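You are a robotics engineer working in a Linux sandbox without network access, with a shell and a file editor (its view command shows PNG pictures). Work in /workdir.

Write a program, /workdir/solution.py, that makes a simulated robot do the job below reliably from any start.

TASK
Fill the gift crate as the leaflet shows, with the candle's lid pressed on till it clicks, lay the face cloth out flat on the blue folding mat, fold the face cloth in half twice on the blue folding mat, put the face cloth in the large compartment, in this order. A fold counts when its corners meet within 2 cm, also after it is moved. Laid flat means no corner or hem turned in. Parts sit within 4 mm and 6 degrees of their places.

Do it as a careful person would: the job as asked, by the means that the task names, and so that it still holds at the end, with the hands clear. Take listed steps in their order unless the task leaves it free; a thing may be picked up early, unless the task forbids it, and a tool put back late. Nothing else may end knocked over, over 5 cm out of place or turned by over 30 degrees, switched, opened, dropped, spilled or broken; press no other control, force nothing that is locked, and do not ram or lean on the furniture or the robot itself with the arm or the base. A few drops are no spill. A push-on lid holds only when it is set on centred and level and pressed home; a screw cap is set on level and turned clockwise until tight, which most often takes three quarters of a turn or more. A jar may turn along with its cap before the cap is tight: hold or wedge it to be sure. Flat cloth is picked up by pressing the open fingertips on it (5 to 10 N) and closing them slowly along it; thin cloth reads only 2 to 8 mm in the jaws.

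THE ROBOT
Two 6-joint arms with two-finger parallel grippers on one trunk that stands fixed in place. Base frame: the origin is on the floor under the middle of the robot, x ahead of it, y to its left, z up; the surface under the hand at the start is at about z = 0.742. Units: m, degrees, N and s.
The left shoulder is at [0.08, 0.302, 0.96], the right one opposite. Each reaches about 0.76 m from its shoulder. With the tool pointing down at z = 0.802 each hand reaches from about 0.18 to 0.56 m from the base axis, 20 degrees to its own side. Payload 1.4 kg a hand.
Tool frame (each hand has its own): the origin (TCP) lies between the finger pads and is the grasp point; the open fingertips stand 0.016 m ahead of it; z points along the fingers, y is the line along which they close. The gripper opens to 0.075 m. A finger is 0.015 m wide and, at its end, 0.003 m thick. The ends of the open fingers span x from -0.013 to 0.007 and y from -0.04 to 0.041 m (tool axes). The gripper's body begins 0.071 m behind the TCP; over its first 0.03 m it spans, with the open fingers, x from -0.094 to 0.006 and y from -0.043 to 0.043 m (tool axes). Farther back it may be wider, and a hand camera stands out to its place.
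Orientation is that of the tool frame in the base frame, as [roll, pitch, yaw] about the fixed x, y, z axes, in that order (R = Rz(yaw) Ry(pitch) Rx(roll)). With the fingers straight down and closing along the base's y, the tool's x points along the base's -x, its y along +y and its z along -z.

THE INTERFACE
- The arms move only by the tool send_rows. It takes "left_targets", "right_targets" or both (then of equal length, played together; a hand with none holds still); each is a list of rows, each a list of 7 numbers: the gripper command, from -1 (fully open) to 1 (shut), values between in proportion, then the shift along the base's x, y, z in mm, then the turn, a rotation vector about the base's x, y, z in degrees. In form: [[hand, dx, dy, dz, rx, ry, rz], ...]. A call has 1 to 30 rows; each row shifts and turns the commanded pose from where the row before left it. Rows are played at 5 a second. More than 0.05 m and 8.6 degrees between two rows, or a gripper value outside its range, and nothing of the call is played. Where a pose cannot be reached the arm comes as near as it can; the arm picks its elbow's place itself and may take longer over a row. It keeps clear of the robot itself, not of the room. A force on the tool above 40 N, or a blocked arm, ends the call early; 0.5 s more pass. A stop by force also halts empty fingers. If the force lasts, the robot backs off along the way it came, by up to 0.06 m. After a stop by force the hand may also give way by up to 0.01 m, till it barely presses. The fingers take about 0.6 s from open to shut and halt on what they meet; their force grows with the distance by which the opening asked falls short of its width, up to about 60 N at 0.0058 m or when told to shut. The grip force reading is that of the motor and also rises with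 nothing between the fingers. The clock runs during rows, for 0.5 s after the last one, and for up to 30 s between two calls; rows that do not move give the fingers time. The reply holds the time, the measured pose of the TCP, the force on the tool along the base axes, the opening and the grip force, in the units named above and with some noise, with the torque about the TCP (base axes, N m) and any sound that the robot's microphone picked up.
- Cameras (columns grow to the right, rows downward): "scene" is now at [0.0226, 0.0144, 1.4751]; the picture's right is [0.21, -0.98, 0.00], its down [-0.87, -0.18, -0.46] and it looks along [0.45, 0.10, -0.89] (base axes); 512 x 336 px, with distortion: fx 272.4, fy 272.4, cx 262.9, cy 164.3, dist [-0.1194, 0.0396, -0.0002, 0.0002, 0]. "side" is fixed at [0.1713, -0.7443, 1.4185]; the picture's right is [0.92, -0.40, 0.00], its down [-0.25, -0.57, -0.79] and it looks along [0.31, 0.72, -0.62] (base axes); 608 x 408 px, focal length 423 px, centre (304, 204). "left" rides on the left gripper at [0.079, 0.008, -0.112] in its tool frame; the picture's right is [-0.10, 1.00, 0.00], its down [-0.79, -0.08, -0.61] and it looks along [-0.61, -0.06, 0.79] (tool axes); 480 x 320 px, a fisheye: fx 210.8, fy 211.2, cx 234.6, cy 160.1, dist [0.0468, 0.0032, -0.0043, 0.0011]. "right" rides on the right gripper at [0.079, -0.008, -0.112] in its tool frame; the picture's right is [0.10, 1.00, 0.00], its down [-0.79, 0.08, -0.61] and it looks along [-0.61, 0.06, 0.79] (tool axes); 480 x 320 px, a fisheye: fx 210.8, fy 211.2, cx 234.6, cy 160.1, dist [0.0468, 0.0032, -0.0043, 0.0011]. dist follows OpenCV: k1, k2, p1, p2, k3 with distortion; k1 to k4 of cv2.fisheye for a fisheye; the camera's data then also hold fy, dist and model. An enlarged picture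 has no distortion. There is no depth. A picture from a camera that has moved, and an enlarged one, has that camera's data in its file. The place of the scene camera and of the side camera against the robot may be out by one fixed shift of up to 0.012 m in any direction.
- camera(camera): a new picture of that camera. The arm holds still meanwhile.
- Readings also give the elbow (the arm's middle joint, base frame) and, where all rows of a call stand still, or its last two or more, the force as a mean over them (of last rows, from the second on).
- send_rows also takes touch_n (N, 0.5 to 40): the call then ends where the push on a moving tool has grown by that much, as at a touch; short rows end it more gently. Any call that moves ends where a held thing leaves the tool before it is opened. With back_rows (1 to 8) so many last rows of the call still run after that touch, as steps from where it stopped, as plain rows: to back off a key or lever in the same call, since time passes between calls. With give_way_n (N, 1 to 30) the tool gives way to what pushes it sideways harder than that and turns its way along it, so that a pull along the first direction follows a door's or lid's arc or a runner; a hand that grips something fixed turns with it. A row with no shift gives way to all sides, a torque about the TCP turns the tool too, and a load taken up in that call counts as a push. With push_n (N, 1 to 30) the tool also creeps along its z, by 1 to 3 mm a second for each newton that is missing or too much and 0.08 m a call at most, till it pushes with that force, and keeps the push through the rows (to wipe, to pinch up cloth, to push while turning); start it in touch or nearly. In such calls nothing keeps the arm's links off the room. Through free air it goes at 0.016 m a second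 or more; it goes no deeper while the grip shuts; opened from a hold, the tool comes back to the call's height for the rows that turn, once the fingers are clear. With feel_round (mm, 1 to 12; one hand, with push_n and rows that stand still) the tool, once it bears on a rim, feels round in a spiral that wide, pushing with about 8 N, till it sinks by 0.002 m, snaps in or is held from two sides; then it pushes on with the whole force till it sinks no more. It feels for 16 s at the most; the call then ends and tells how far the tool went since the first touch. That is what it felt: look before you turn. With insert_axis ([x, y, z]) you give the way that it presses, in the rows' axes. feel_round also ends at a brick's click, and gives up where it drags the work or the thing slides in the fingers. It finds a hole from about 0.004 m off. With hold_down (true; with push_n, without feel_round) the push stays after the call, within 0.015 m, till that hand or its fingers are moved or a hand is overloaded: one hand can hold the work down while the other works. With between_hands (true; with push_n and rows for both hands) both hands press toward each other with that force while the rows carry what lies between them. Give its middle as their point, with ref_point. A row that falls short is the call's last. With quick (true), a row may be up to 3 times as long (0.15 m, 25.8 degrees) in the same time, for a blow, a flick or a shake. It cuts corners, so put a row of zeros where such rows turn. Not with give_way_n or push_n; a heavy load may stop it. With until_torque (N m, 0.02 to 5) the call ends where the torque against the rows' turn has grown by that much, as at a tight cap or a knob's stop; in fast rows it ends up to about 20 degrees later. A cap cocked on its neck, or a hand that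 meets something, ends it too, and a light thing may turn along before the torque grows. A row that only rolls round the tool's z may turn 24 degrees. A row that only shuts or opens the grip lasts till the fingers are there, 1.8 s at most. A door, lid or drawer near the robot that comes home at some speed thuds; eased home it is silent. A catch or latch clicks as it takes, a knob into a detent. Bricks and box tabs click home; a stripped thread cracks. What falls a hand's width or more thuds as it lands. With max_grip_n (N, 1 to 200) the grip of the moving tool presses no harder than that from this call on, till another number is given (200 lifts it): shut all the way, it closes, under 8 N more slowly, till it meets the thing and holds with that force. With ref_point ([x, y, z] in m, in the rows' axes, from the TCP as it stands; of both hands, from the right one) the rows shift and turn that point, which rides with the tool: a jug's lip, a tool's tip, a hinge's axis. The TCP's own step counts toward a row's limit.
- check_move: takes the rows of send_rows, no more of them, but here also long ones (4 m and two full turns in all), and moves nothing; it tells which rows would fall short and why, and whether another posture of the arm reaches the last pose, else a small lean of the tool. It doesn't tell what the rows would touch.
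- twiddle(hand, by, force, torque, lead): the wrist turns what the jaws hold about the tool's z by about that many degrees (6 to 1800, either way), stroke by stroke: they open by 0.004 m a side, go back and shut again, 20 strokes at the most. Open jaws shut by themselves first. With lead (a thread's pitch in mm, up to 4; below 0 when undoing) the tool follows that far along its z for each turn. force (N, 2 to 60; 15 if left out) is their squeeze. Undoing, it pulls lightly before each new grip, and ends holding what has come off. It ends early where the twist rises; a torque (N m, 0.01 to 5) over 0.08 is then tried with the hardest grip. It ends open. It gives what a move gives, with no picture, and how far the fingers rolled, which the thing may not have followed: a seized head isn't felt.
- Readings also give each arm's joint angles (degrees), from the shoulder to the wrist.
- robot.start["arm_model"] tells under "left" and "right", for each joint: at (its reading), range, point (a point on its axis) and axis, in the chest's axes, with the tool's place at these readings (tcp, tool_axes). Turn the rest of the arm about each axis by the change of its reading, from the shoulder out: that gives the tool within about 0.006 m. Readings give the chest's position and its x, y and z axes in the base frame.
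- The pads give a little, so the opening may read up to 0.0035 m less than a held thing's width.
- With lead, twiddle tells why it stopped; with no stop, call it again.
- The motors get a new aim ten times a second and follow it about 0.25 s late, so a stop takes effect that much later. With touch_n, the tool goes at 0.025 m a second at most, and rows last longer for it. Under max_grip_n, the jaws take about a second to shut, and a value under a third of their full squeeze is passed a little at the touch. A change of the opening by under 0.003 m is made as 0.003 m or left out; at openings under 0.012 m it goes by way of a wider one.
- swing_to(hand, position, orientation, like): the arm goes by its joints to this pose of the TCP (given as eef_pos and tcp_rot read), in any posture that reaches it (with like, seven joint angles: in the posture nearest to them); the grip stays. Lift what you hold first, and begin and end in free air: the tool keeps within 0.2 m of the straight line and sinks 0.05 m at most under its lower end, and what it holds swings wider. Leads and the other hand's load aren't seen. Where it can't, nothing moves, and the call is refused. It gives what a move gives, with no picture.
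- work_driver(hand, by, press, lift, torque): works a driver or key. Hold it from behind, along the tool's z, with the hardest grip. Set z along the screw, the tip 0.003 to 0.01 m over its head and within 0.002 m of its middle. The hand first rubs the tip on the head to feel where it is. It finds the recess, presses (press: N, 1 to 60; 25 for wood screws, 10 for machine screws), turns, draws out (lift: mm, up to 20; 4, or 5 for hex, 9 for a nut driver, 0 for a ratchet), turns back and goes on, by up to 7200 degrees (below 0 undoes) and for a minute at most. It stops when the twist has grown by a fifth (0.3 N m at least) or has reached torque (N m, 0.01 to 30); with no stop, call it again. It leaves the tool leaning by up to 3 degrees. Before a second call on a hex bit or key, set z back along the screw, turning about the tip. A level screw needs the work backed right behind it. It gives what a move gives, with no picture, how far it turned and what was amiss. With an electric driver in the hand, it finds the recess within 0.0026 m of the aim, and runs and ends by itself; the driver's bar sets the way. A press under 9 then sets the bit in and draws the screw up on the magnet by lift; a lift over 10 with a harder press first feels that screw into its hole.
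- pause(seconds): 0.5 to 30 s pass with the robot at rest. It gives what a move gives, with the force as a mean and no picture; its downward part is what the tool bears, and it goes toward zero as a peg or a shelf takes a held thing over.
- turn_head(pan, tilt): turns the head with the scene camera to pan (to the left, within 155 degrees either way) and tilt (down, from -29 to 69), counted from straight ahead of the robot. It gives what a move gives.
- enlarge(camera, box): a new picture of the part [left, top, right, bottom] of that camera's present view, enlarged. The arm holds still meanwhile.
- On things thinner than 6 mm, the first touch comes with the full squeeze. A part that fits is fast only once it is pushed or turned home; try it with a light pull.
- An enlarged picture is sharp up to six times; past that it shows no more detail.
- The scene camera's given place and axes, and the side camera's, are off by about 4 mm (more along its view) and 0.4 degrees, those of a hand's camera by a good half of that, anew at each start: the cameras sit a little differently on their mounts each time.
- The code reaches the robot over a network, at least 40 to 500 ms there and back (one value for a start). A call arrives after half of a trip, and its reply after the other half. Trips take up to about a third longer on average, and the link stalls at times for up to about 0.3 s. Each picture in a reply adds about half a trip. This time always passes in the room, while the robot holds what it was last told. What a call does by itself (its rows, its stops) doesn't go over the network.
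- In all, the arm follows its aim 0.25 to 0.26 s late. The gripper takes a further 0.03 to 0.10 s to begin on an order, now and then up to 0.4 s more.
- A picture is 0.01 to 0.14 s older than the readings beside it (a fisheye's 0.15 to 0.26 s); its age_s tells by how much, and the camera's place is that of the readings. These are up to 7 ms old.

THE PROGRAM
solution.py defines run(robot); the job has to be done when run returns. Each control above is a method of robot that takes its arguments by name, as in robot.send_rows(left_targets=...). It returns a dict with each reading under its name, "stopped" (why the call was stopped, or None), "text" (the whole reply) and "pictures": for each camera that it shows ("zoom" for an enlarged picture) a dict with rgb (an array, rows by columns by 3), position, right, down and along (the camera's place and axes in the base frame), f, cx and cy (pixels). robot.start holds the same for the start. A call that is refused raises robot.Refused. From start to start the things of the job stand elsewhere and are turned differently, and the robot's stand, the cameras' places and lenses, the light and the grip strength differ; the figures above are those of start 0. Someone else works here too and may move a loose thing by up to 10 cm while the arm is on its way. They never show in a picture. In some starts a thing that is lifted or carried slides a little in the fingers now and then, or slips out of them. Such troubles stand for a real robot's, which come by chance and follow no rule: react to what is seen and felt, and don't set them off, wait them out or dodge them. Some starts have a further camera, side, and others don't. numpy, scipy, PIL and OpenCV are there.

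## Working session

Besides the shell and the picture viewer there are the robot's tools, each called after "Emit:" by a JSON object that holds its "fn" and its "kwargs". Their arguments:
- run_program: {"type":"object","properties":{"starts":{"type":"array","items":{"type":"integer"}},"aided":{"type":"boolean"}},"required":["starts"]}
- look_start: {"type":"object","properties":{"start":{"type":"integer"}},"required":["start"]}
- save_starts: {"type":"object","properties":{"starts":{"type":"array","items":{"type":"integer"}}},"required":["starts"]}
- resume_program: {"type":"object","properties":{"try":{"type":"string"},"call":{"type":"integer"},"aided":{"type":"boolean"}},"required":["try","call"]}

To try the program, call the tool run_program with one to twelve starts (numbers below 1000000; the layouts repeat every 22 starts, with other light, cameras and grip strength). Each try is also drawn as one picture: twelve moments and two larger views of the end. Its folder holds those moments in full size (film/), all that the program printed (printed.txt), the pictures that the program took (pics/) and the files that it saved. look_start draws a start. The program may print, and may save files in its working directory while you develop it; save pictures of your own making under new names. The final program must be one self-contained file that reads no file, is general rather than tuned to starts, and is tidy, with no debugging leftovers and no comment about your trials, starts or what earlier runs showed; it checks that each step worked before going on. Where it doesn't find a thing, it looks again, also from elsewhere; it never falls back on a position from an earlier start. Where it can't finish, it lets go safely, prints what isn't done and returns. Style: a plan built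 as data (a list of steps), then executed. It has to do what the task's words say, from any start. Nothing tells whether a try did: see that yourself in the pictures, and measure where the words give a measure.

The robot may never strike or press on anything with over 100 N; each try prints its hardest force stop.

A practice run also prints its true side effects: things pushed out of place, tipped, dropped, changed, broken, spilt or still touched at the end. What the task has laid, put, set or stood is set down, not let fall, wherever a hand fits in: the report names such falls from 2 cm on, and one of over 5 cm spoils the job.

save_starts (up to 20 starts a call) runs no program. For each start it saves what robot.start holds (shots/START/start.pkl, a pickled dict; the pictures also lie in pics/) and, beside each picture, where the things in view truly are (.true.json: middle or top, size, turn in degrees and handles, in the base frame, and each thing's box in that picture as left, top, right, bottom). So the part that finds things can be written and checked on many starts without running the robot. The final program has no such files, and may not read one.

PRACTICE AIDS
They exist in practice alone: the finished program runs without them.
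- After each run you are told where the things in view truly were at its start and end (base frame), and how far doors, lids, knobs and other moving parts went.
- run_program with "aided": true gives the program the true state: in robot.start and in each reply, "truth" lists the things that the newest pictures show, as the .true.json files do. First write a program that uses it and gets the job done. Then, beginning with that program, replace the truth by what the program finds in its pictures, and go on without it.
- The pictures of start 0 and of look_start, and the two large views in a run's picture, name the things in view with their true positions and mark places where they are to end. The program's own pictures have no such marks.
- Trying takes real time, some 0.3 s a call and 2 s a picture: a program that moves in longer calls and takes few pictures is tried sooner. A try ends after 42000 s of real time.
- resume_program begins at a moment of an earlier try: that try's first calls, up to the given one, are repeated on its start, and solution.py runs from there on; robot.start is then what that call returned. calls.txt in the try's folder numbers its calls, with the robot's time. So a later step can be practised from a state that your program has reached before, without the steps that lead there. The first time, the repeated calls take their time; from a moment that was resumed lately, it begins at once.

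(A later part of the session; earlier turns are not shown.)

```bash
cd /workdir && cat src/f_bench.py && cat src/h_outline.py && cat src/j_main.py
```

```text
# ---------------------------------------------------------------- the workplace

PARKED = {hand: Pose((0.26, 0.50 * SIDE[hand], 0.95), attitude(0, 10)) for hand in HANDS}
HEAD_TILT = 54
SURE, LIKELY = 0.68, 0.5

# hand poses for calibration: offset from the mat's middle (y toward the hand's side), inward heading, tilt
CALIBRATION = (((-0.02, 0.16, 0.14), 40, 10), ((0.06, 0.16, 0.12), 0, 25), ((0.11, 0.16, 0.12), 35, 35),
               ((0.0, 0.15, 0.12), 95, 15), ((-0.07, 0.15, 0.12), 40, 25))


class Bench:
    """Knows what stands where on the table, and takes the hands about among it."""

    def __init__(self, robot):
        self.rig = Rig(robot)
        self.arms = self.rig.arms
        self.parts = make_parts()
        self.fixtures = {"trunk": Part("trunk", "", [box((0, 160), 420, (700, 970))], pose=Pose()),
                         "holder": Part("holder", "", [box(45, 25, (0, 17))], holes=[box(50, 7, (5, 30))]),
                         "leaflet": Part("leaflet", "white", [box(3, 210, (0, 300))]),
                         "heap": Part("heap", "cloth", [cylinder(90, (0, 35)), cylinder(60, (0, 55))])}
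        self.mat = None

    def things(self, *but):
        return [thing for thing in (*self.parts.values(), *self.fixtures.values())
                if thing.pose is not None and thing not in but]

    def find_mat(self):
        """Finds the mat and fixes the head camera's seat by its grid. Returns points of bare table."""
        rig = self.rig
        rig.move(PARKED)
        table = CHART[100:350:10, 80:620:10].reshape(-1, 3) + TABLE_Z * UP
        for pan in (0, 15, -15):
            whole = rig.turn_head(pan, HEAD_TILT)
            rig.balance("scene", whole, table)
            rough = rough_mat(whole)
            if rough is None:
                continue
            view = rig.look("scene", rough([(x, y, 0) for x in (-0.18, 0.18) for y in (-0.19, 0.19)]))
            camera = locate_camera(view, rough, 0.015, 1.5)
            if camera is not None:
                seen = view.reported @ camera.inv() @ rough
                self.mat = level(view.on_plane(view.project(seen.p), MAT_Z), seen.yaw)
                rig.head_seat = view.reported.inv() @ self.mat @ rough.inv() @ camera
                self.note_fixtures(rig.place_camera("scene", whole))
                return table[whole.lookup(shrink(whole.mask("table"), 5), whole.project(table))]
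        raise Failed("the folding mat is not to be seen")

    def note_fixtures(self, view):
        foot = leaflet_foot(view, self.mat)
        self.fixtures["leaflet"].pose = foot and foot @ Pose(R=about(EY, 15))
        cloth = CHART[largest_blob(shrink(chart_of(view, view.mask("cloth"), TABLE_Z + 0.02), 5))]
        self.fixtures["heap"].pose = level(at_height(cloth.mean(0), TABLE_Z)) if len(cloth) else None

    def calibrate(self):
        """Ties the head camera and both arms to the mat's grid."""
        table = self.find_mat()
        for index, (offset, heading, tilt) in enumerate(CALIBRATION * 2):
            poses = {}
            for hand, arm in self.arms.items():
                pose = Pose(self.mat(np.multiply(offset, (1, SIDE[hand], 1 + index // 5 * 0.3))),
                            attitude(-heading * SIDE[hand], tilt))
                nearer = stack([pose.shifted(-0.01 * step * EX) for step in range(20)])
                poses[hand] = nearer[np.argmax(arm.margin(nearer) > 5)]
            self.rig.move(poses, ease=4)
            for hand, arm in self.arms.items():
                view = self.rig.look(hand)
                if index == 0:
                    self.rig.balance(hand, view, table)
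                camera = locate_camera(view, self.mat)
                if camera is not None:
                    arm.learn(camera)
            if index >= 4 and all(len(arm.sightings) >= 4 for arm in self.arms.values()):
                return
        raise Failed("the hand cameras can't make out the mat's grid")

    def travel(self, targets, widths=None, ease=0):
        """Takes the hands over everything to their targets; a hand with no target is parked."""
        paths = {}
        for hand, arm in self.arms.items():
            target = targets.get(hand, PARKED[hand])
            if hand in targets or norm(target.p - arm.aim.p) > 0.01:
                paths[hand] = plan_way(arm, target, self.things(arm.load))
        stopped = paths and self.rig.move(paths, ease=ease, widths=widths)
        if stopped:
            raise Failed(f"a hand was stopped on its way: {stopped}")

    def hover(self, arm, pose, width=None):
        """Takes the hand to the pose and lets it come to rest there."""
        self.travel({arm.hand: pose}, {arm.hand: arm.width if width is None else width}, ease=4)
        self.rig.come_to_rest(arm)

    def settle(self, part, pose):
        """Notes the part's pose; what is seated in it goes along."""
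        for other in self.parts.values():
            if other.seated_in is part:
                self.settle(other, pose @ part.pose.inv() @ other.pose)
        part.pose = pose

    def close_look(self, part, poses, leeway=None):
        """The best sighting of the part near one of the poses in an enlarged picture from the head."""
        view = self.rig.look("scene", poses[0](part.hull), 0.035)
        leeway = doubt(5, 1, 0, 4 * part.shows_yaw(poses[0])) if leeway is None else leeway
        return best_of(track(view, part, pose, leeway, self.things()) for pose in poses)

    def accept(self, part, sighting, least=LIKELY):
        """Notes where the part is if the sighting is good enough; returns whether it is."""
        good = sighting is not None and sighting.quality > least
        if good:
            self.settle(part, sighting.pose)
        return good

    def tiles(self, x=0.12):
        return [self.rig.look("scene", self.mat([(x, y + 0.2, 0), (x, y - 0.2, 0), (x + 0.24, y, 0.03), (x - 0.27, y, 0)]))
                for y in (0.38, 0, -0.38)]

    def outlooks(self):
        """Sets of pictures of the table: from the head, from the head turned to each side, and from the hands."""
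        self.travel({})
        yield self.tiles() + self.tiles(-0.08)
        yield [self.rig.look("scene")]
        for hand, side in SIDE.items():
            self.travel({hand: Pose((0.36, 0.05 * side, 0.95), attitude(0, 20))})
            self.rig.turn_head(35 * side, HEAD_TILT)
            views = [self.rig.look("scene", (x, 0.58 * side, TABLE_Z), 0.16) for x in (0.35, 0.65)]
            self.rig.turn_head(0, HEAD_TILT)
            yield views
        for heading in (-25, 25):
            self.travel({hand: Pose((0.5, 0.3 * side, 0.93), attitude(heading * side, 10)) for hand, side in SIDE.items()})
            views = [self.rig.look(hand) for hand in HANDS]
            self.travel({})
            yield views

    def search(self, part, views):
        """Close sightings of whatever may be the part in these pictures."""
        others = self.things(part)
        if part.name == "divider" and self.fixtures["holder"].pose:
            blinds = self.things(part, self.parts["crate"])
            rough = [pose for fallen in (False, True) for pose in rough_poses(views, part, blinds, fallen)[:1]]
            return [fit_patch(self.rig.look("scene", pose(part.hull), 0.06), part, pose, others) for pose in rough]
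        rough = [spot(view, part, others, upright=part.name == "crate") for view in views]
        rough = [sighting.pose for sighting in rough if sighting and sighting.quality > 0.35]
        if part.name == "crate":
            return [self.close_look(part, [pose]) for pose in rough]
        return [fit_edges(self.rig.look("scene", pose(part.hull), 0.045), part, pose, others) for pose in rough]

    def find(self, part, *guesses, mistrust=0.0):
        """Looks for the part where it was, then at the guesses and all over the table, any way up. Mistrust makes it look longer."""
        self.travel({})
        best = part.pose and self.close_look(part, [part.pose])
        if self.accept(part, best, SURE + mistrust):
            return
        best = best_of([best] + [self.close_look(part, [pose]) for pose in guesses])
        for views in self.outlooks():
            best = best_of([best] + self.search(part, views))
            if self.accept(part, best, 0.6 + mistrust):
                return
        if not self.accept(part, best):
            raise Failed(f"the {part.name} is not to be seen")

    def survey(self):
        """Brings the poses of the crate and the loose parts up to date, as far as they show from the head."""
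        self.travel({})
        views = self.tiles()
        loose = [part for part in self.parts.values() if not part.seated_in]
        # a part that stands behind another shows more surely once the other is known
        for _ in range(2):
            loose = [part for part in loose
                     if not self.accept(part, best_of(spot(view, part, self.things(), upright=True) for view in views), SURE)]
        for part in loose:
            if part.pose is None:
                self.find(part)
        divider = self.parts["divider"]
        if not divider.seated_in:
            self.fixtures["holder"].pose = divider.pose.at_height(TABLE_Z)


# ---------------------------------------------------------------- seeing the cloth

CLOTH_SIDE = 0.276
CLOTH_THICKNESS = 0.004
ENDS = {"far": 1.0, "near": -1.0}


@dataclass
class Corner:
    """A corner of the cloth's outline, the way it points, and its flaw: under 1 where it is sharp and square."""
    point: np.ndarray
    outward: np.ndarray
    flaw: float


class Outline:
    """The outline of the cloth, or of a piece of it, in one picture: a point every millimetre, counter-clockwise from above."""

    def __init__(self, view, z, piece=None):
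        mask = largest_blob(cv2.GaussianBlur(np.float32(view.mask("cloth") if piece is None else piece), (0, 0), 1) > 0.5)
        if mask.sum() < 300:
            raise Failed("the face cloth is not to be seen")
        contour = max(cv2.findContours(np.uint8(mask), cv2.RETR_EXTERNAL, cv2.CHAIN_APPROX_NONE)[0], key=len)[:, 0]
        points = view.on_plane(ndimage.gaussian_filter1d(np.float64(contour), 1, 0, mode="wrap"), z)
        way = np.cumsum(norm(points - np.roll(points, 1, 0)))
        self.points = np.stack([np.interp(np.arange(0, way[-1], 0.001), way, x, period=way[-1]) for x in points.T], 1)
        self.openness = cv2.contourArea(np.float32(self.points[:, :2])) / CLOTH_SIDE ** 2
        self.middle = self.points.mean(0)
        self.normals = np.cross(unit(self.ahead(3) - self.ahead(-3)), UP)
        beside = view.project(self.points + 0.005 * self.normals)
        self.free = view.lookup(~view.fingers, beside)
        self.corners = self.find_corners()
        self.view = view

    def top(self):
        """The outline of the top layer: the largest piece of the cloth that no edge crosses."""
        view = self.view
        cloth, shade = view.mask("cloth"), np.log(view.rgb.mean(2) + 0.01)
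        millimetre = 0.001 * view.focal[0] / norm(self.middle - view.pose.p)
        across, down = (cv2.GaussianBlur(shade, (0, 0), x * millimetre, sigmaY=y * millimetre) for x, y in ((1, 4), (4, 1)))
        slope, size = millimetre * np.hypot(np.gradient(across, axis=1), np.gradient(down, axis=0)), int(5 * millimetre) | 1
        piece = grow(largest_blob(shrink(cloth & (slope < max(0.016, 3 * np.median(slope[cloth]))), size)), 2 * size - 1)
        return Outline(view, MAT_Z + CLOTH_THICKNESS / max(0.25, self.openness), piece)

    def ahead(self, millimetres):
        return np.roll(self.points, -millimetres, 0)

    def turning(self, near, far):
        """The angle by which the outline turns between its stretches so far before and behind each point."""
        before, after = self.ahead(-near) - self.ahead(-far), self.ahead(far) - self.ahead(near)
        return wrap(bearing(after.T) - bearing(before.T))

    def find_corners(self):
        tight, wide = self.turning(0, 6), self.turning(5, 20)
        hidden = ndimage.uniform_filter1d(np.float64(~self.free), 41, mode="wrap")
        flaws = np.maximum(68 - tight, 0) / 15 + ((wide - 88) / 25) ** 2 + ((self.turning(20, 45) - 95) / 65) ** 2 + 5 * hidden
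        outward = unit(unit(self.ahead(-5) - self.ahead(-25)) + unit(self.ahead(5) - self.ahead(25)))
        peaks = (tight == ndimage.maximum_filter1d(tight, 25, mode="wrap")) & (wide > 35)
        return [Corner(self.points[i], outward[i], flaws[i]) for i in np.flatnonzero(peaks)]

    def quad(self):
        """The four outermost corners of a cloth that lies about square to the robot, by end and side."""
        tips = {(end, hand): np.argmax(self.points @ (x, y, 0)) for end, x in ENDS.items() for hand, y in SIDE.items()}
        flaws, quad = np.abs(self.turning(5, 20) - 90) / 10, {}
        for (end, hand), i in tips.items():
            sides = [unit(self.points[i] - self.points[j]) for key, j in tips.items() if (key[0] == end) != (key[1] == hand)]
            quad[end, hand] = Corner(self.points[i], unit(sum(sides)), flaws[i])
        return quad

    def measures(self, depth, width, tolerance):
        """Whether the outline is a rectangle of these shares of the cloth's side."""
        far_left, far_right, near_left, near_right = (corner.point for corner in self.quad().values())
        sides = norm(np.array([far_left - near_left, far_right - near_right, far_left - far_right, near_left - near_right]))
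        return (np.abs(sides - CLOTH_SIDE * np.repeat((depth, width), 2)).max() < tolerance
                and abs(self.openness - depth * width) < 0.06)

    def scatter(self, corner, z):
        """How far apart the top layer's corner, which is that high, and those that stick out from under it are."""
        turning = self.turning(0, 3)
        sharp = (turning == ndimage.maximum_filter1d(turning, 5, mode="wrap")) & (turning > 24 + 600 * norm(self.points - corner.point))
        tips = self.points[sharp & (self.normals @ corner.outward > 0.85)]
        top, *seen = self.view.on_plane(self.view.project(np.r_[[corner.point], tips]), z)
        tips = np.array([top] + [tip for tip, raised in zip(tips, seen) if norm(raised - top) > 0.004])[:, :2]
        return norm(tips[:, None] - tips).max() - 0.002

    def fold_error(self, layers):
        """How far apart the corners of a fold are, by those that show and by how far the top one is from its crease."""
        whole, top, errors = self.quad(), self.top().quad(), []
        hems = [(("near", hand), ("far", hand)) for hand in HANDS] if layers == 2 else [(("near", "left"), ("near", "right"))]
        for free, creased in hems:
            hem = top[free].point - top[creased].point
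            along = 0.8 * (2 * norm(hem) + 0.005 * layers - CLOTH_SIDE)
            across = (top[free].point - whole[free].point) @ np.cross(unit(hem), UP)
            errors += [np.hypot(along, 0.8 * across), self.scatter(top[free], MAT_Z + 0.005 * layers)]
        return max(errors)

    def outermost(self, way):
        """The tip of the outline that lies farthest that way."""
        return Corner(self.points[np.argmax(self.points @ way)], way, 0)

    def longest_way(self):
        """The direction, toward the left, in which the outline is longest, and that length."""
        return max(((way, np.ptp(self.points @ way)) for way in map(direction, range(0, 180, 5))), key=lambda pair: pair[1])

    def triangle(self):
        """The left end, the upper corner at the tip and the right end, if the cloth lies doubled along its diagonal."""
        way, length = self.longest_way()
        left, right = self.outermost(way), self.outermost(-way)
        across = np.cross(unit(left.point - right.point), UP)
        across *= np.sign((self.middle - left.point) @ across)
        heights = (self.points - left.point) @ across
        if length > 1.1 * CLOTH_SIDE and heights.min() > -0.04 and heights.max() > 0.13 and 0.42 < self.openness < 0.64:
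            return left, self.top().outermost(across), right
        return None

    def nearest(self, point):
        return self.points[np.argmin(norm(self.points - point))]

    def stretch(self, point, inward, depth):
        """The numbers of the outline's points round this one that lie no deeper inward than so much."""
        offsets = self.points - self.nearest(point)
        return np.flatnonzero(self.free & (norm(offsets) < 0.075) & (offsets @ inward < depth))[::3]

    def shift_in(self, view, stretch, reach, drag=0.0):
        """How far off a stretch of the outline, dragged so far, shows in another picture; None if it isn't within reach."""
        steps = np.arange(-reach, reach + 1e-6, 0.001)
        shifts = np.array([(x, y, 0) for x in steps for y in steps])
        evidence = (2.0 * view.mask("cloth") - 1) * ~view.fingers
        votes = np.concatenate([np.sign(depth) * view.lookup(evidence, view.project(
            shifts[:, None] + (self.points + drag - depth * self.normals)[stretch])) for depth in (-0.005, -0.0015, 0.0015, 0.005)], 1)
        scores = votes.sum(1) / (np.abs(votes).sum(1) + 0.3 * votes.shape[1]) - 4 * norm(shifts)
        return shifts[scores.argmax()] if scores.max() > 0.3 else None


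# ---------------------------------------------------------------- the job

GIFTS = ("lip balm", "lotion", "shower gel", "candle", "bath salts")
SETBACKS = 6


@dataclass
class Step:
    """A step of the job. Its action checks its own result; if that fails, the job goes on so many steps back."""
    words: str
    action: callable
    back: int = 0


def make_plan(bench, packer, folder):
    return [
        Step("calibrate the cameras and arms on the folding mat", bench.calibrate),
        Step("find the crate and what goes in it", bench.survey),
        Step("slide the divider into its slots", partial(packer.pack, "divider")),
        Step("lay the cork insert behind the divider", partial(packer.pack, "insert")),
        Step("find the gifts again", bench.survey),
        *(Step(f"stand the {name} in its hole", partial(packer.pack, name)) for name in GIFTS),
        Step("press the lid on the candle till it clicks", partial(packer.pack, "lid")),
        Step("lay the face cloth out flat on the mat", folder.spread),
        Step("fold the face cloth in half", partial(folder.fold, 1), back=1),
        Step("fold the face cloth in half again", partial(folder.fold, 2), back=2),
        Step("put the face cloth in the large compartment", folder.stow, back=3),
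        Step("make sure that the crate is still filled as the leaflet shows", packer.confirm),
    ]


def run(robot):
    bench = Bench(robot)
    packer, folder = Packer(bench), Folder(bench)
    plan, done, setbacks = make_plan(bench, packer, folder), 0, 0
    while done < len(plan) and setbacks < SETBACKS:
        step = plan[done]
        try:
            step.action()
            done += 1
        except Exception as failure:
            print(f"Could not {step.words}: {failure}")
            done, setbacks = done - step.back, setbacks + 1
            try:
                packer.free_hands()
                bench.travel({})
            except Exception as failure:
                print(f"Could not clear the hands: {failure}")
    print("Not done: " + "; ".join(step.words for step in plan[done:]) if done < len(plan) else "All steps are done.")
```

```bash
cd /workdir && cat src/c_parts.py; cat dev/f1.py
```

```text
# ---------------------------------------------------------------- the parts

@dataclass
class Solid:
    """A box or an upright cylinder in its part's frame."""
    centre: np.ndarray
    half: np.ndarray
    round: bool

    def distance(self, points):
        off = np.abs(points - self.centre)
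        off = np.stack([norm(off[..., :2]), off[..., 2]], -1) - self.half[1:] if self.round else off - self.half
        return norm(np.maximum(off, 0)) + np.minimum(off.max(-1), 0)

    def blocks(self, points, ends):
        """Whether the lines from the points to their ends pass through it."""
        start, step, half = points - self.centre, ends - points + 1e-12, self.half - 0.0004
        enter, leave = np.sort([(-half - start) / step, (half - start) / step], 0)
        if self.round:
            speed = norm(step[:, :2])
            nearest = -dot(start[:, :2], step[:, :2]) / speed ** 2
            miss = norm(start[:, :2] + nearest[:, None] * step[:, :2])
            within = np.sqrt(np.maximum(half[0] ** 2 - miss ** 2, 0)) / speed
            enter[:, 0], leave[:, 0] = nearest - within, nearest + within
        return np.maximum(enter.max(1), 0) < np.minimum(leave.min(1), 1)

    def rim(self, end, spacing, ease=0.0):
        """Points round its top (end = 1) or bottom (end = -1), each with the edge's direction."""
        if self.round:
            angle = np.linspace(0, 2 * np.pi, int(2 * np.pi * self.half[0] / spacing) + 4, endpoint=False)
            out = np.c_[np.cos(angle), np.sin(angle), 0 * angle]
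            return np.c_[self.centre + (out + end * UP) * (self.half - ease), np.cross(UP, out)]
        return np.concatenate([self.line((sign * out + end * UP) * self.half, along, spacing)
                               for out, along in ((EX, EY), (EY, EX)) for sign in (-1, 1)])

    def line(self, middle, along, spacing):
        count = int(2 * (self.half @ along) / spacing) + 6
        shares = (np.arange(count)[:, None] + 0.5) * 2 / count - 1
        return np.c_[self.centre + middle + shares * along * self.half, np.tile(along, (count, 1))]

    def sides(self, eye, spacing):
        """Points on its upright edges, or on the outline of its round wall as the eye sees it."""
        if self.round:
            toward = at_height(eye - self.centre, 0)
            angle = np.degrees(np.arccos(min(self.half[0] / norm(toward), 1)))
            middles = [direction(bearing(toward) + sign * angle) for sign in (-1, 1)]
        else:
            middles = [a * EX + b * EY for a in (-1, 1) for b in (-1, 1)]
        return np.concatenate([self.line(middle * self.half, UP, spacing) for middle in middles])


def box(x, y, z, is_round=False):
    """A solid from its spans in millimetres; a single number is a half width."""
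    low, high = np.transpose([span if np.ndim(span) else (-span, span) for span in (x, y, z)]) / 1000
    return Solid((low + high) / 2, np.abs(high - low) / 2, is_round)


def cylinder(radius, z, x=0.0):
    return box((x - radius, x + radius), radius, z, True)


def rings(radius, *heights):
    """Solids whose top edges are the borders of a label or a cap."""
    return [cylinder(radius, (0, z)) for z in heights]


@dataclass(eq=False)
class Part:
    """A rigid thing. Its frame stands at the middle of its foot.

    `drawn` are the solids whose edges show in pictures, `rims` those of which only the top edge shows.
    """
    name: str
    colour: str
    solids: list
    drawn: list = None
    rims: list = ()
    holes: list = ()
    pose: Pose = None
    seated_in: "Part" = None

    def __post_init__(self):
        self.drawn = self.drawn or self.solids
        self.round = self.solids[0].round
        self.half = np.max([solid.centre + solid.half for solid in self.solids], 0) * (1, 1, 0.5)
        self.height = 2 * self.half[2]
        self.middle = UP * self.half[2]
        self.hull = np.concatenate([solid.rim(end, 0.008) for solid in self.drawn for end in (-1, 1)])[:, :3]

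    @property
    def fallen(self):
        return self.pose.lean > 45

    def distance(self, points):
        local = self.pose.local(points)
        return np.max([np.min([solid.distance(local) for solid in self.solids], 0)]
                      + [-hole.distance(local) for hole in self.holes], 0)

    def resting(self, spot, turn):
        """Its pose when it rests on the spot, turned so."""
        return Pose(spot - at_height(turn @ self.middle, (self.hull @ turn[2]).min()), turn)

    def shows_yaw(self, pose):
        return not self.round or abs(pose.R[2, 2]) < 0.9

    def blocks(self, pose, points, ends):
        points, ends = pose.local(points), pose.local(ends)
        return np.any([solid.blocks(points, ends) for solid in self.solids], 0)

    def edges(self, pose, eye, others=(), shift=0.0):
        """Points on the edges that the eye sees, and their directions. The other things are taken to be off by the shift."""
        spacing = norm(self.half) / 30
        ease = 0.0003 * self.round
        outline = np.concatenate([solid.rim(end, spacing, ease) for solid in self.drawn for end in (-1, 1)]
                                 + [solid.sides(pose.local(eye), spacing) for solid in self.drawn])
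        if self.round:
            points = pose(outline[:, :3])
            outline = outline[~self.blocks(pose, points, 2 * points - eye)]
        edges = np.concatenate([outline] + [solid.rim(1, spacing) for solid in self.rims])
        points = pose(edges[:, :3])
        hidden = self.blocks(pose, points, eye)
        for other in others:
            hidden |= other.blocks(other.pose.shifted(shift), points, eye)
        return points[~hidden], edges[~hidden, 3:] @ pose.R.T


HOLDER_FLOOR = 0.005
CRATE_FLOOR = 0.006
COMPARTMENT = np.array([-0.034, 0, 0])

# for each item: its hole's place along the insert, and the hole's radius, in millimetres
HOLES = {"shower gel": (-74.2, 14.8), "lotion": (-38.6, 14.8), "lip balm": (-8.0, 9.8),
         "bath salts": (25.6, 17.8), "candle": (69.2, 19.8)}


def make_parts():
    bottle = [cylinder(14, (0, 60)), cylinder(9.3, (68, 82))]
    shoulder = [cylinder(13.9, (50, 64)), cylinder(11.5, (60, 69))]
    candle = [cylinder(19, (0, 36))]
    walls = [solid for s in (-1, 1) for solid in (
        box((s * 131, s * 137), 102, (0, 46)), box(137, (s * 96, s * 102), (0, 46)),
        box((58.5, 62.5), (s * 91, s * 97), (0, 46)), box((69.5, 73.5), (s * 91, s * 97), (0, 46)))]
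    return {part.name: part for part in (
        Part("crate", "wood", walls + [box(137, 102, (0, 6))], [box(137, 102, (0, 46))], [box(131, 96, (6, 46))]),
        Part("divider", "white", [box(95, 3, (0, 52))]),
        Part("insert", "cork", [box(94.5, 26, (0, 26))],
             rims=[cylinder(radius, (12, 26), x) for x, radius in HOLES.values()],
             holes=[cylinder(radius, (12, 60), x) for x, radius in HOLES.values()]),
        Part("shower gel", "blue", bottle + shoulder, bottle, rings(14, 21.5, 45.7)),
        Part("lotion", "green", bottle + shoulder, bottle, rings(14, 21.5, 45.7)),
        Part("lip balm", "orange", [cylinder(9, (0, 68))], rims=rings(9, 19.3, 41.5, 49.5)),
        Part("bath salts", "purple", [cylinder(17, (0, 62))], rims=rings(17, 20.1, 42, 49.8)),
        Part("candle", "gold", candle + [cylinder(17.6, (30, 44))], candle, [cylinder(16.4, (40, 44))]),
        Part("lid", "gold", [cylinder(19.6, (0, 12.7))]))}


# ---------------------------------------------------------------- finding parts in pictures

@dataclass
class Sighting:
    """A fitted pose, the share of the part's visible edge points that bear it out, and how many there are."""
    pose: Pose
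    quality: float
    points: int

    @property
    def evidence(self):
        return (self.quality - 0.45) * min(self.points, 260)


def best_of(sightings):
    return max(filter(None, sightings), key=lambda sighting: sighting.evidence, default=None)


def doubt(across, height, lean, yaw):
    """Covariance of a shift in millimetres and a turn in degrees about a part's middle, in the room's axes."""
    return np.diag(np.r_[np.array([across, across, height]) / 1000, np.radians([lean, lean, yaw])] ** 2 + 1e-12)


def displaced(part, pose, twist):
    middle, turn = pose(part.middle), rotation(twist[3:])
    return Pose(turn @ (pose.p - middle) + middle + twist[:3], turn @ pose.R)


def edge_profiles(view, part, guess, twist, others, spread):
    """Searches across each visible edge of the part.

    Gives how a twist moves the edges, in pixels, and for every offset searched the way to the nearest edge seen.
    """
    pose = displaced(part, guess, twist)
    points, along = part.edges(pose, view.pose.p, others, twist[:3] * bool(part.seated_in))
    pixels = view.project(points)
    keep = view.contains(pixels, 4) & ~view.lookup(view.fingers, pixels)
    points, along, pixels = points[keep], along[keep], pixels[keep]
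    if len(points) < 20:
        return None, None
    tangent = unit(view.project(points + 1e-4 * along) - pixels)
    normal = tangent[:, ::-1] * (1, -1)
    per_shift = np.stack([dot(view.project(points + 1e-5 * e) - pixels, normal) / 1e-5 for e in np.eye(3)], 1)
    slope = np.c_[per_shift, np.cross(points - pose(part.middle), per_shift)]
    reach = int(min(3 * norm(slope @ spread).max(), 90)) + 5
    offsets = np.arange(-reach - 1, reach + 2)
    grid = (pixels[:, None] + offsets[:, None] * normal[:, None]).astype(np.float32)
    right, down = (cv2.remap(image, grid[..., 0], grid[..., 1], cv2.INTER_LINEAR) for image in view.gradients)
    strength, sideways = (norm(right * d[:, :1, None] + down * d[:, 1:, None]) for d in (normal, tangent))
    before, here, after = strength[:, :-2], strength[:, 1:-1], strength[:, 2:]
    peak = ((here > before) & (here >= after) & (here > view.grain) & (here > 2 * sideways[:, 1:-1])
            & (here > 0.45 * ndimage.maximum_filter1d(here, 9)))
    places = offsets[1:-1] + (after - before) / (2 * np.maximum(2 * here - before - after, 1e-9))
    below = np.maximum.accumulate(np.where(peak, places, -1e3), 1) - offsets[1:-1]
    above = np.minimum.accumulate(np.where(peak, places, 1e3)[:, ::-1], 1)[:, ::-1] - offsets[1:-1]
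    return slope, np.where(np.abs(below) < np.abs(above), below, above)


def best_twist(slope, gaps, spread):
    """Random search, coarse to fine, for the twist that brings most edges onto edges in the picture."""
    random = np.random.default_rng(0)
    rows = thin_out(np.arange(len(gaps)), 140)
    moves, reach, misses = (slope @ spread)[rows], gaps.shape[1] // 2, np.abs(gaps)
    best = np.zeros((1, 6))
    for size in (1.2, 0.5, 0.25, 0.12, 0.06):
        tries = np.r_[best, best[random.integers(len(best), size=900)] + size * random.normal(size=(900, 6))]
        at = np.clip(np.rint(tries @ moves.T).astype(int) + reach, 0, 2 * reach)
        tolerance = max(1.5, size * reach / 7)
        cost = np.minimum(misses[rows, at] / tolerance, 1).mean(1) + 0.004 * dot(tries, tries)
        best = tries[np.argsort(cost)[:15]]
    return spread @ best[0]


def track(view, part, guess, uncertainty, others=()):
    """Fits the part's edges to the picture, starting from a guess with that covariance."""
    spread, twist = np.linalg.cholesky(uncertainty), np.zeros(6)
    others = [other for other in others if other is not part and other.pose is not None]
    for share, tolerance in ((1, 0), (0.3, 0), (0, 3.0), (0, 2.0), (0, 1.5), (0, 1.5)):
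        slope, gaps = edge_profiles(view, part, guess, twist, others, spread * share)
        if slope is None:
            return Sighting(guess, 0.0, len(part.hull))
        if share:
            twist = twist + best_twist(slope, gaps, spread * share)
            continue
        gap = gaps[:, gaps.shape[1] // 2]
        blur = np.maximum(1, 0.00025 * norm(slope[:, :3]))
        weighted = slope.T * np.maximum(1 - (gap / (1.5 * tolerance * blur)) ** 2, 0) ** 2 / (1.5 * blur) ** 2
        prior = np.linalg.inv(uncertainty)
        twist = twist + np.linalg.solve(weighted @ slope + prior, weighted @ gap - prior @ twist)
    return Sighting(displaced(part, guess, twist), (np.abs(gap) < 1.3 * blur).sum() / (len(gap) + 10), len(gap))


# colours that may be mistaken for one another
LOOKALIKES = {"cork": ("wood",), "orange": ("wood", "cork"), "gold": ("wood", "cork", "gold"), "white": ("wood", "white")}


def convex_mask(view, pixels):
    mask = np.zeros(view.rgb.shape[:2], np.uint8)
    return (cv2.fillConvexPoly(mask, cv2.convexHull(np.rint(pixels).astype(np.int32)), 1) if len(pixels) else mask) > 0


def resting_poses(part, fallen):
    """The ways in which the part may stand or lie on the table, with its middle over the origin."""
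    if fallen:
        return [part.resting(UP * TABLE_Z, about(UP, yaw) @ about(EX, 90)) for yaw in range(0, 360, 12 if part.round else 8)]
    yaws = {"crate": range(-30, 31, 5), "divider": range(-90, 90, 6), "insert": range(-90, 90, 9)}
    return [level(UP * (TABLE_Z + HOLDER_FLOOR * (part.name == "divider")), yaw) for yaw in yaws.get(part.name, [0])]


def half_turns(part, pose, upright):
    """The pose, and the other poses that give the part about the same outline."""
    axes = {"crate": [], "divider": [], "lid": [], "insert": [UP, EX, EY]}.get(part.name, [EY])
    poses = [pose] + [displaced(part, pose, np.r_[0, 0, 0, np.pi * pose.R @ axis]) for axis in axes]
    return [pose for pose in poses if pose.lean < 45 or not upright]


def patches(view, part, others):
    """The pixels that have the part's colour and don't belong to another thing. The crate's wood shows by its shade of yellow."""
    mask, yellow = view.mask(part.colour) & ~view.mask("table"), view.hsv[..., 0] - 12 * view.hsv[..., 2]
    for other in others:
        if other is not part and other.pose is not None and other.colour in LOOKALIKES.get(part.colour, ()):
            own = (yellow > 26.7) & (yellow < 41) if other.colour == "wood" and part.colour != "white" else True
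            mask &= ~(convex_mask(view, view.project(other.pose(other.hull))) & own)
    return mask


def matches(view, part, others, fallen):
    """Poses on the table at which the part's outline fits a patch of its colour, each with a score."""
    mask, bright = patches(view, part, others), view.hsv[..., 2]
    table = convex_mask(view, pixels_of(shrink(view.mask("table") & (bright > np.percentile(bright, 90) / 2), 7)))
    count, labels, stats, centres = cv2.connectedComponentsWithStats(grow(mask, 5).astype(np.uint8))
    for blob in 1 + np.argsort(-stats[1:, 4])[:12]:
        for rest in resting_poses(part, fallen):
            middle = rest(part.middle)
            spot = view.on_plane(centres[blob], middle[2])
            outline = view.project(rest(part.hull) + spot - middle) - centres[blob]
            outline = cv2.convexHull(np.rint(outline).astype(np.int32))
            area, size = cv2.contourArea(outline), np.abs(outline).max() + 6
            if norm(spot[:2]) > 1.05 or area < 12 or stats[blob, 4] < 0.15 * area:
                break
            inside = cv2.fillConvexPoly(np.zeros((2 * size + 1,) * 2, np.uint8), outline + size, 1) > 0
            ring = grow(inside, 11) & ~inside
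            kernel = (inside / inside.sum() - ring / ring.sum()).astype(np.float32)
            left, top, width, height = stats[blob, :4]
            window = np.pad(mask, size)[top:top + height + 2 * size, left:left + width + 2 * size]
            _, score, _, at = cv2.minMaxLoc(cv2.matchTemplate(window.astype(np.float32), kernel, cv2.TM_CCORR))
            spot = view.on_plane(np.add(at, (left, top)), middle[2])
            if score > 0.2 and view.lookup(table, view.project(at_height(spot, TABLE_Z))):
                yield score, rest.shifted(spot - middle)


def rough_poses(views, part, others, fallen):
    """The three best matches that differ from one another."""
    poses = []
    for _, pose in sorted((match for view in views for match in matches(view, part, others, fallen)), key=lambda match: -match[0]):
        if all(norm(pose(part.middle) - other(part.middle)) > 0.02 or abs(wrap(pose.angle_to(other), 180)) > 20 for other in poses):
            poses.append(pose)
    return poses[:3]


def grounded(view, part, pose, others):
    """The pose moved along the line of sight till the part rests on the table or on other things."""
    core = pose(part.middle + 0.96 * (np.r_[part.hull, (part.hull + np.roll(part.hull, 1, 0)) / 2] - part.middle))
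    ray = pose(part.middle) - view.pose.p
    shifts = (TABLE_Z + np.arange(0, 0.06, 0.001) - pose(part.hull)[:, 2].min())[:, None] * ray / ray[2]
    return pose.shifted(shifts[np.argmax(gaps_to(others, core + shifts[:, None], 0).min(1) > -0.001)])


def fit_patch(view, part, guess, others):
    """Fits a plain part, which may have fallen on other things at any slant, to its patch of colour and to its edges."""
    near = grow(convex_mask(view, view.project(guess(part.hull))), 61)
    pixels = pixels_of(grow(largest_blob(shrink(patches(view, part, []), 3) & near), 5))
    ways = np.array([direction(angle)[:2] for angle in range(0, 360, 10)]).T
    patch, bounds = convex_mask(view, pixels), (pixels @ ways).max(0, initial=-1e3)

    def outlined(pose, leeway):
        def misfit(twist):
            return (view.project(displaced(part, pose, twist)(part.hull)) @ ways).max(0) - bounds
        return displaced(part, pose, solve(misfit, np.sqrt(np.diag(leeway)), spread=4.0))

    def tracked(pose, leeway, credit):
        sighting = track(view, part, pose, leeway, others)
        shape = convex_mask(view, view.project(part.edges(sighting.pose, view.pose.p, others)[0]))
        overlap = (shape & patch).sum() / ((shape | patch).sum() + 1)
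        return Sighting(sighting.pose, credit + 0.3 * sighting.quality - 2 * (1 - overlap), 2 * len(part.hull))

    flat = guess.raised(CRATE_FLOOR * any(other.distance(guess(part.middle)) < 0 for other in others))
    sightings = [tracked(pose, doubt(6, 1, 0, 5), 0.7) for pose in (flat, outlined(flat, doubt(10, 0, 0, 10)))]
    for way in map(direction, range(0, 360, 60)):
        pose = displaced(part, guess, np.r_[0, 0, 0, np.radians(25) * way])
        for leeway in (doubt(10, 5, 10, 10), doubt(3, 0.5, 5, 5)):
            pose = grounded(view, part, outlined(pose, leeway), others)
        sightings.append(tracked(pose, doubt(2, 1, 3, 2), 0.63))
    return best_of(sightings)


def fit_edges(view, part, guess, others):
    """Fits a part that has marks, and may have fallen on other things at any slant, by its edges alone."""
    ray = guess(part.middle) - view.pose.p
    poses = [displaced(part, pose, np.r_[rise * ray / ray[2], np.radians(slant) * direction(way)]) for pose in half_turns(part, guess, False)
             for rise, slant, way in [(0.003, 0, 0), (0.04, 0, 0)] + [(0.025, 18, guess.yaw + way) for way in range(0, 360, 90)]]
    for leeway, kept in ((doubt(8, 4, 10, 6), 8), (doubt(4, 3, 6, 3), 4), (doubt(2, 1, 3, 2), 1)):
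        sightings = sorted((track(view, part, pose, leeway, others) for pose in poses), key=lambda sighting: -sighting.evidence)[:kept]
        poses = [grounded(view, part, sighting.pose, others) for sighting in sightings]
    # the outline is the same any way up: the marks decide
    twins = [track(view, part, pose, doubt(1, 1, 1, 1), others) for pose in half_turns(part, sightings[0].pose, False)]
    return max(twins, key=lambda twin: (twin.quality - 0.75 * sightings[0].quality) * twin.points)


def spot(view, part, others, upright):
    """The best sighting of the part anywhere in the picture, upright or any way up; or None."""
    poses = rough_poses([view], part, others, False) + ([] if upright else rough_poses([view], part, others, True))
    sightings = [track(view, part, pose, doubt(6, 1, 0, 5 * part.shows_yaw(pose)), others)
                 for rough in poses for pose in half_turns(part, rough, upright)]
    sightings = [sighting for sighting in sightings if view.contains(view.project(sighting.pose(part.hull))).mean() > 0.85]
    for twin in (other for other in others if other.colour == part.colour and other is not part):
        sightings = [sighting for sighting in sightings if np.median(twin.distance(sighting.pose(part.hull))) > 0.015]
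    return best_of(sightings)
"""fold 1: where the top corners end relative to the fingertips"""
import re,glob,sys,numpy as np
def nums(s): return [float(x) for x in re.findall(r'-?\d+\.?\d*',s)]
def rows(runs):
  for r in runs:
    for d in sorted(glob.glob('/workdir/runs/%s_start*'%r)):
        L=[re.sub(r'^\[\d+ \d+s\] *','',l).strip() for l in open(d+'/log.txt')]; look=None; cur=None; step=''; lays=0
        for l in L:
            if l.startswith(('FOLD','STOW','SPREAD')): step=l
            if l.startswith('PERFORM'):
                cur=dict(d=d[-12:].replace('_start','_'),P=l,before=look,sh=[],lay=lay if 'lay' in dir() else '') if step=='FOLD 1' and '|' in l else None
                if step.startswith('SPREAD'): lay=l
            if cur is not None:
                for k in('pinched','carried','lined','released'):
                    if l.startswith(k): cur[k]=np.reshape(nums(l),(2,7))
                if l.startswith('shift'): cur['sh'].append(nums(l))
                if l.startswith('PRINT'): cur=None
            if l.startswith('CLOTH look'):
                look=(np.reshape(nums(l.split('top')[0]),(4,3)),nums(l)[-2],nums(l)[-1])
                if cur is not None and 'lined' in cur and cur['before'][2]>.9:
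                    o=[np.argmax(cur['before'][0][:,:2]@u) for u in((-1,1),(1,1),(1,-1),(-1,-1))]
                    cur['b'],cur['a'],cur['top']=cur['before'][0][o],look[0][o],look[1]; cur['p']=np.reshape(nums(cur['P']),(2,12)); yield cur
                cur=None
if __name__=='__main__':
    R=list(rows(sys.argv[1:])); out=[]
    for c in R:
        a,b,p=c['a'],c['b'],c['p']; e=np.array([a[1]-a[0],a[2]-a[3]]); t=np.array([a[1],a[2]])-c['lined'][:,4:]; tb=c['lined'][:,4:]-a[[0,3]]
        out.append((e[:,0].mean(),'%s mx%d e %4d %4d | c-tip %4d %4d tip-A %3d %3d z %2d %2d | top %2d zc %2d %2d o %.1f %.1f pin %3d/%2d %3d/%2d end %3d/%2d/%3d %3d/%2d/%3d side %d %d'%(c['d'],0,*e[:,0],*t[:,0],*tb[:,0],*c['lined'][:,6],c['top'],b[1,2],b[2,2],*c['lined'][:,0],p[0,3],p[0,5],p[1,3],p[1,5],*p[0,9:],*p[1,9:],np.linalg.norm(b[1]-b[0]),np.linalg.norm(b[2]-b[3]))))
    for _,s in sorted(out): print(s.replace(' mx0',''))
```

```bash
cd /workdir && python3 dev/f1.py 034 035 043; python3 dev/story.py 043 | cut -c1-260
```

```text
043_534 e  -23  -19 | c-tip  -34  -24 tip-A  11   5 z 18 17 | top 17 zc 11 10 o 2.2 2.0 pin  49/32 -57/32 end -29/20/  2  31/29/ 10 side 270 271
043_534 e  -18  -22 | c-tip  -21  -49 tip-A   3  27 z 20 22 | top 18 zc 13  3 o 2.2 2.2 pin  51/32 -67/32 end -32/20/  2  43/29/  2 side 273 261
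035_441 e  -13  -19 | c-tip  -26  -20 tip-A  13   1 z 19 17 | top 17 zc 14 12 o 1.7 2.4 pin  49/40 -44/25 end -35/29/ 10  25/20/  2 side 274 272
034_419 e  -12  -19 | c-tip  -17  -28 tip-A   5   9 z 16 17 | top 17 zc  8 12 o 2.9 2.5 pin  50/40 -56/25 end -38/29/ 10  32/20/  2 side 271 271
034_428 e  -11  -19 | c-tip  -15  -30 tip-A   4  11 z 15 18 | top 20 zc  3 12 o 2.5 3.2 pin  54/32 -53/25 end -35/29/ 10  35/29/  2 side 275 272
043_538 e  -12  -16 | c-tip  -12  -19 tip-A   0   3 z 15 16 | top 17 zc 10 11 o 2.6 2.2 pin  48/40 -55/25 end -37/29/  2  33/29/  2 side 270 270
043_535 e  -10  -16 | c-tip  -16  -30 tip-A   6  14 z 19 18 | top 20 zc 14 14 o 2.5 2.2 pin  47/40 -71/17 end -38/29/ 10  37/20/  2 side 273 271
043_540 e  -10  -12 | c-tip  -12  -18 tip-A   2   6 z 15 18 | top 18 zc  9  4 o 3.0 2.9 pin  49/32 -42/17 end -36/29/ 10  34/20/  2 side 269 272
034_434 e  -12   -7 | c-tip  -20  -16 tip-A   8   9 z 17 18 | top 21 zc 14  4 o 2.5 2.1 pin  52/40 -52/25 end -33/29/ 10  26/20/  2 side 269 273
035_451 e  -15   -4 | c-tip  -21  -11 tip-A   6   7 z 15 17 | top 25 zc 11  3 o 2.7 2.4 pin  32/-12 -47/17 end -48/29/  2  32/20/ 17 side 272 276
043_531 e  -13   -5 | c-tip  -12   -8 tip-A  -1   3 z 17 17 | top 21 zc  3 11 o 3.1 2.6 pin  52/25 -52/25 end -23/20/  2  36/29/ 10 side 272 271
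035_444 e   -5  -12 | c-tip  -10  -16 tip-A   5   4 z 16 17 | top 17 zc  6 16 o 2.5 2.5 pin  51/25 -52/25 end -24/10/  2  36/29/ 10 side 277 272
043_535 e   -8   -9 | c-tip  -11  -21 tip-A   3  12 z 18 18 | top 26 zc 17  9 o 2.7 2.7 pin  51/32 -67/25 end -34/29/ 10  41/29/  2 side 270 275
034_439 e   -9   -5 | c-tip   -6  -12 tip-A  -3   7 z 15 16 | top 22 zc  3  3 o 1.9 2.5 pin  32/47 -57/25 end -28/29/ 10  32/29/  2 side 272 266
034_430 e   -6   -7 | c-tip   -8  -13 tip-A   2   6 z 17 17 | top 22 zc 16  3 o 2.5 3.4 pin  49/32 -45/17 end -35/20/ 10  34/20/  2 side 269 274
034_439 e   -4   -9 | c-tip   -6  -21 tip-A   2  12 z 17 17 | top 17 zc 12 11 o 2.7 2.3 pin  29/47 -58/17 end -41/29/  2  29/20/  2 side 271 273
035_459 e    1  -13 | c-tip  -15  -15 tip-A  16   2 z 21 17 | top 19 zc 11  7 o 2.4 1.9 pin  49/40 -54/25 end -35/29/ 10  35/29/  2 side 273 269
043_529 e   -3   -8 | c-tip   -9  -10 tip-A   6   2 z 17 15 | top 18 zc 10 12 o 1.6 2.4 pin  49/40 -54/25 end -36/29/ 10  24/20/  2 side 273 270
034_418 e   -5   -4 | c-tip  -15   -9 tip-A  10   5 z 16 16 | top 16 zc 18 13 o 2.3 2.3 pin  47/25 -44/10 end -25/20/  2  35/29/ 10 side 268 272
035_441 e   -3   -6 | c-tip   -7  -10 tip-A   4   4 z 17 19 | top 16 zc 18  5 o 2.0 2.2 pin  52/40 -51/25 end -32/29/ 10  27/20/  2 side 266 270
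035_445 e   -8   -1 | c-tip   -6   -9 tip-A  -2   8 z 16 17 | top 27 zc 11  3 o 1.4 1.8 pin  42/32 -51/17 end -40/20/ 10  31/20/ 17 side 267 275
034_425 e   -4   -4 | c-tip  -11  -11 tip-A   7   7 z 17 15 | top 22 zc  3 17 o 2.7 2.7 pin  53/32 -51/25 end -33/29/ 10  37/29/  2 side 271 265
034_428 e    2  -10 | c-tip  -18  -16 tip-A  20   6 z 14 18 | top 18 zc  9  8 o 2.9 2.5 pin  49/40 -57/25 end -39/29/  2  31/20/  2 side 269 272
034_433 e    2  -10 | c-tip  -16  -16 tip-A  18   6 z 19 18 | top 17 zc 11  8 o 2.1 2.1 pin  50/32 -56/17 end -28/20/  2  32/20/ 10 side 271 273
043_533 e   -2   -6 | c-tip  -15  -11 tip-A  13   5 z 18 16 | top 16 zc 13 10 o 2.4 2.1 pin  46/25 -45/10 end -36/20/ 10  34/20/  2 side 273 268
034_423 e    2   -9 | c-tip   -6  -15 tip-A   8   6 z 17 13 | top 18 zc 12  9 o 2.6 2.6 pin  52/32 -43/10 end -36/20/ 10  33/20/  2 side 270 269
034_426 e    1   -8 | c-tip   -9  -12 tip-A  10   4 z 18 17 | top 22 zc 10  9 o 2.0 2.4 pin  55/25 -36/25 end -33/20/  2  37/20/ 10 side 274 273
034_431 e    3  -10 | c-tip  -16  -25 tip-A  19  15 z 15 14 | top 18 zc 12  9 o 2.5 2.2 pin  51/47 -71/32 end -27/29/ 10  28/29/  2 side 272 270
035_449 e    0   -7 | c-tip   -7   -9 tip-A   7   2 z 18 18 | top 17 zc 12 11 o 2.1 2.1 pin  52/32 -55/25 end -36/20/  2  33/20/  2 side 269 271
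035_460 e   -2   -5 | c-tip  -28   -7 tip-A  26   2 z 15 16 | top 16 zc  8  8 o 2.2 2.6 pin  51/32 -44/25 end -25/20/  2  35/29/ 10 side 268 271
043_535 e   -3   -4 | c-tip  -23  -16 tip-A  20  12 z 19 15 | top 16 zc 13 12 o 3.0 2.0 pin  47/40 -80/17 end -38/29/  2  42/29/  2 side 272 272
034_425 e    1   -7 | c-tip   -9  -10 tip-A  10   3 z 16 16 | top 17 zc 13 15 o 1.5 2.4 pin  48/40 -55/25 end -37/29/ 10  33/29/ 10 side 272 271
034_430 e   -1   -5 | c-tip  -13   -8 tip-A  12   3 z 17 14 | top 15 zc 10  9 o 2.3 2.8 pin  48/32 -37/17 end -37/20/ 10  33/20/ 10 side 268 271
034_435 e   -2   -4 | c-tip  -12   -9 tip-A  10   5 z 16 16 | top 25 zc 10  7 o 2.8 2.4 pin  54/25 -50/25 end -31/20/  2  38/29/  2 side 271 270
035_445 e    0   -6 | c-tip  -16  -11 tip-A  16   5 z 18 15 | top 16 zc 15  3 o 2.5 1.8 pin  46/25 -45/10 end -36/20/ 10  34/20/  2 side 273 269
043_530 e    2   -8 | c-tip  -13  -21 tip-A  15  13 z 17 16 | top 16 zc  9  9 o 2.4 2.7 pin  49/32 -69/32 end -26/20/  2  38/29/ 10 side 268 272
043_537 e    0   -6 | c-tip   -7   -8 tip-A   7   2 z 17 16 | top 16 zc 13  9 o 2.4 2.0 pin  51/32 -54/25 end -37/20/  2  34/20/  2 side 271 273
035_444 e    4   -9 | c-tip  -20   -9 tip-A  24   0 z 15 18 | top 17 zc 10  3 o 2.7 2.7 pin  48/25 -55/25 end -27/10/  2  33/29/ 17 side 267 271
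043_536 e    1   -6 | c-tip   -8   -9 tip-A   9   3 z 17 16 | top 16 zc  8  8 o 2.4 2.4 pin  49/32 -42/25 end -36/20/  2  34/29/ 10 side 273 270
035_442 e    6  -10 | c-tip  -15  -28 tip-A  21  18 z 14 17 | top 17 zc  9  9 o 3.0 2.5 pin  49/32 -84/25 end -26/20/  2  43/29/  2 side 271 272
034_434 e    4   -7 | c-tip   -8  -11 tip-A  12   4 z 16 18 | top 17 zc 12 10 o 1.7 1.9 pin  52/40 -54/25 end -36/29/ 10  24/20/  2 side 269 272
043_532 e   -1   -1 | c-tip  -12   -6 tip-A  11   5 z 16 15 | top 15 zc  8  3 o 2.3 1.9 pin  49/25 -55/25 end -27/10/  2  33/29/ 17 side 267 273
034_433 e    1   -2 | c-tip   -8   -9 tip-A   9   7 z 18 17 | top 18 zc  3  3 o 1.8 2.5 pin  53/32 -35/25 end -25/20/  2  35/29/ 10 side 274 274
035_446 e    4   -5 | c-tip  -10  -12 tip-A  14   7 z 18 12 | top 17 zc  7  4 o 2.3 2.3 pin  48/40 -70/32 end -28/20/  2  38/29/ 10 side 269 272
035_454 e    5   -6 | c-tip  -10  -12 tip-A  15   6 z 17 16 | top 17 zc 10  3 o 2.8 2.2 pin  48/32 -37/17 end -37/20/ 10  33/20/  2 side 269 270
034_426 e    6   -6 | c-tip  -31   -9 tip-A  37   3 z 18 18 | top 19 zc  9  7 o 2.2 2.0 pin  52/25 -36/25 end -26/20/  2  33/20/ 10 side 269 274
035_443 e    1   -1 | c-tip  -14   -7 tip-A  15   6 z 19 21 | top 14 zc 10 11 o 2.4 2.2 pin  50/32 -54/25 end -26/20/  2  34/29/ 10 side 269 272
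034_418 e    7   -6 | c-tip  -17   -9 tip-A  24   3 z 16 16 | top 17 zc  8 12 o 2.3 2.0 pin  48/25 -37/17 end -28/20/  2  32/20/ 10 side 267 274
043_539 e    5   -3 | c-tip  -19  -13 tip-A  24  10 z 14 17 | top 16 zc 10  3 o 2.9 2.7 pin  49/25 -66/17 end -26/20/ -4  48/29/ 10 side 270 273
034_434 e    5    1 | c-tip   -6  -12 tip-A  11  13 z 15 17 | top 21 zc 11 15 o 2.5 2.5 pin  51/40 -71/25 end -38/29/ 10  37/20/ -4 side 269 271
034_431 e    6    1 | c-tip  -11  -21 tip-A  17  22 z 14 18 | top 16 zc 17 11 o 2.5 2.0 pin  55/47 -81/32 end -33/29/ 10  47/29/-19 side 270 269
035_451 e    4    4 | c-tip  -13   -9 tip-A  17  13 z 15 17 | top 16 zc  9  3 o 2.4 2.4 pin  49/25 -40/17 end -27/20/ -4  28/29/ 17 side 268 272
529 !slip 1two:100 2F1(-3,2)(-8,10) e8 3F2(-3,2)(-1,0)(3,-7) e11 4ST(4,14)(5,10)(3,0) e17 !DONE

530 !moved 1two1:55 2two:100 3F1(2,-2)(-8,8) e7 4F2(1,-1)(-2,-3)(0,-10) e6 5ST(6,5)(-1,3)(-2,-4) e12 !DONE

531 !slip 1two1:50 2two1:97 3two:99 4F1(-13,-3)(-5,6) e4 5F2(-13,-2)(-6,1)(-2,-10) e13 6ST(-5,5)(0,5)(-4,-6) e14 !DONE

532 !moved !slip 1two:100 2F1(-1,2)(-1,4) e4 3F2(0,0)(0,6)(0,-8) e14 4ST(7,6)(6,9)(-4,-2) e15 !DONE

533 1two:98 2F1(-2,-5)(-6,2) e6 3F2(-1,-4)(-13,4)(-15,-14) e16 4ST(4,1)(-5,5)(-14,-14) e21 !DONE

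534 !moved !moved !moved !moved 1two:100 2F1(-23,-2)(-19,5) e20 !jaws 4top:53 5top:50 6two:76 !face cloth: out of reach 7two:76 8two:100 9F1(-18,-4)(-22,-2) e14 10F2(-19,-5)(-13,13)(0,-14) e31 12oneR:39 13one:48 14diagonal:62 !jaws 15oneR:63 16diagonal:61 !jaw

535 !der: the divider did not go in 1two:100 2F1(-3,2)(-4,10) e10 3F2(-2,4)(-6,9)(-11,2) e10 4ST(-1,7)(-2,7)(-9,0) e71 6oneR:40 7one:45 8one:48 9diagonal:53 10tip:93 11two:100 12F1(-10,2)(-16,17) e19 !jaws 14top:49 15top:75 16two:75 17two:100 18F1(-8,-1)(-9,12

536 !moved 1two1:52 2two:100 3F1(1,1)(-6,8) e8 4F2(2,2)(6,7)(6,1) e12 5ST(9,12)(9,12)(8,6) e13 !DONE

537 !slip !slip 1two:100 2F1(0,1)(-6,10) e9 3F2(1,4)(0,8)(1,5) e10 4ST(5,11)(2,8)(2,6) e10 !DONE

538 !slip 1two:99 2F1(-12,-3)(-16,4) e11 3F2(-12,-2)(-14,-1)(0,-13) e16 4ST(-11,9)(-14,10)(-7,-3) e17 !DONE

539 1two:100 2F1(5,3)(-3,9) e12 3F2(5,3)(2,7)(3,-4) e12 4ST(12,7)(12,10)(4,0) e16 !DONE

540 !slip !slip 1two:100 2F1(-10,0)(-12,8) e13 3F2(-10,0)(-10,2)(-2,-11) e13 4ST(0,5)(2,5)(-1,-9) e15 !DONE
```

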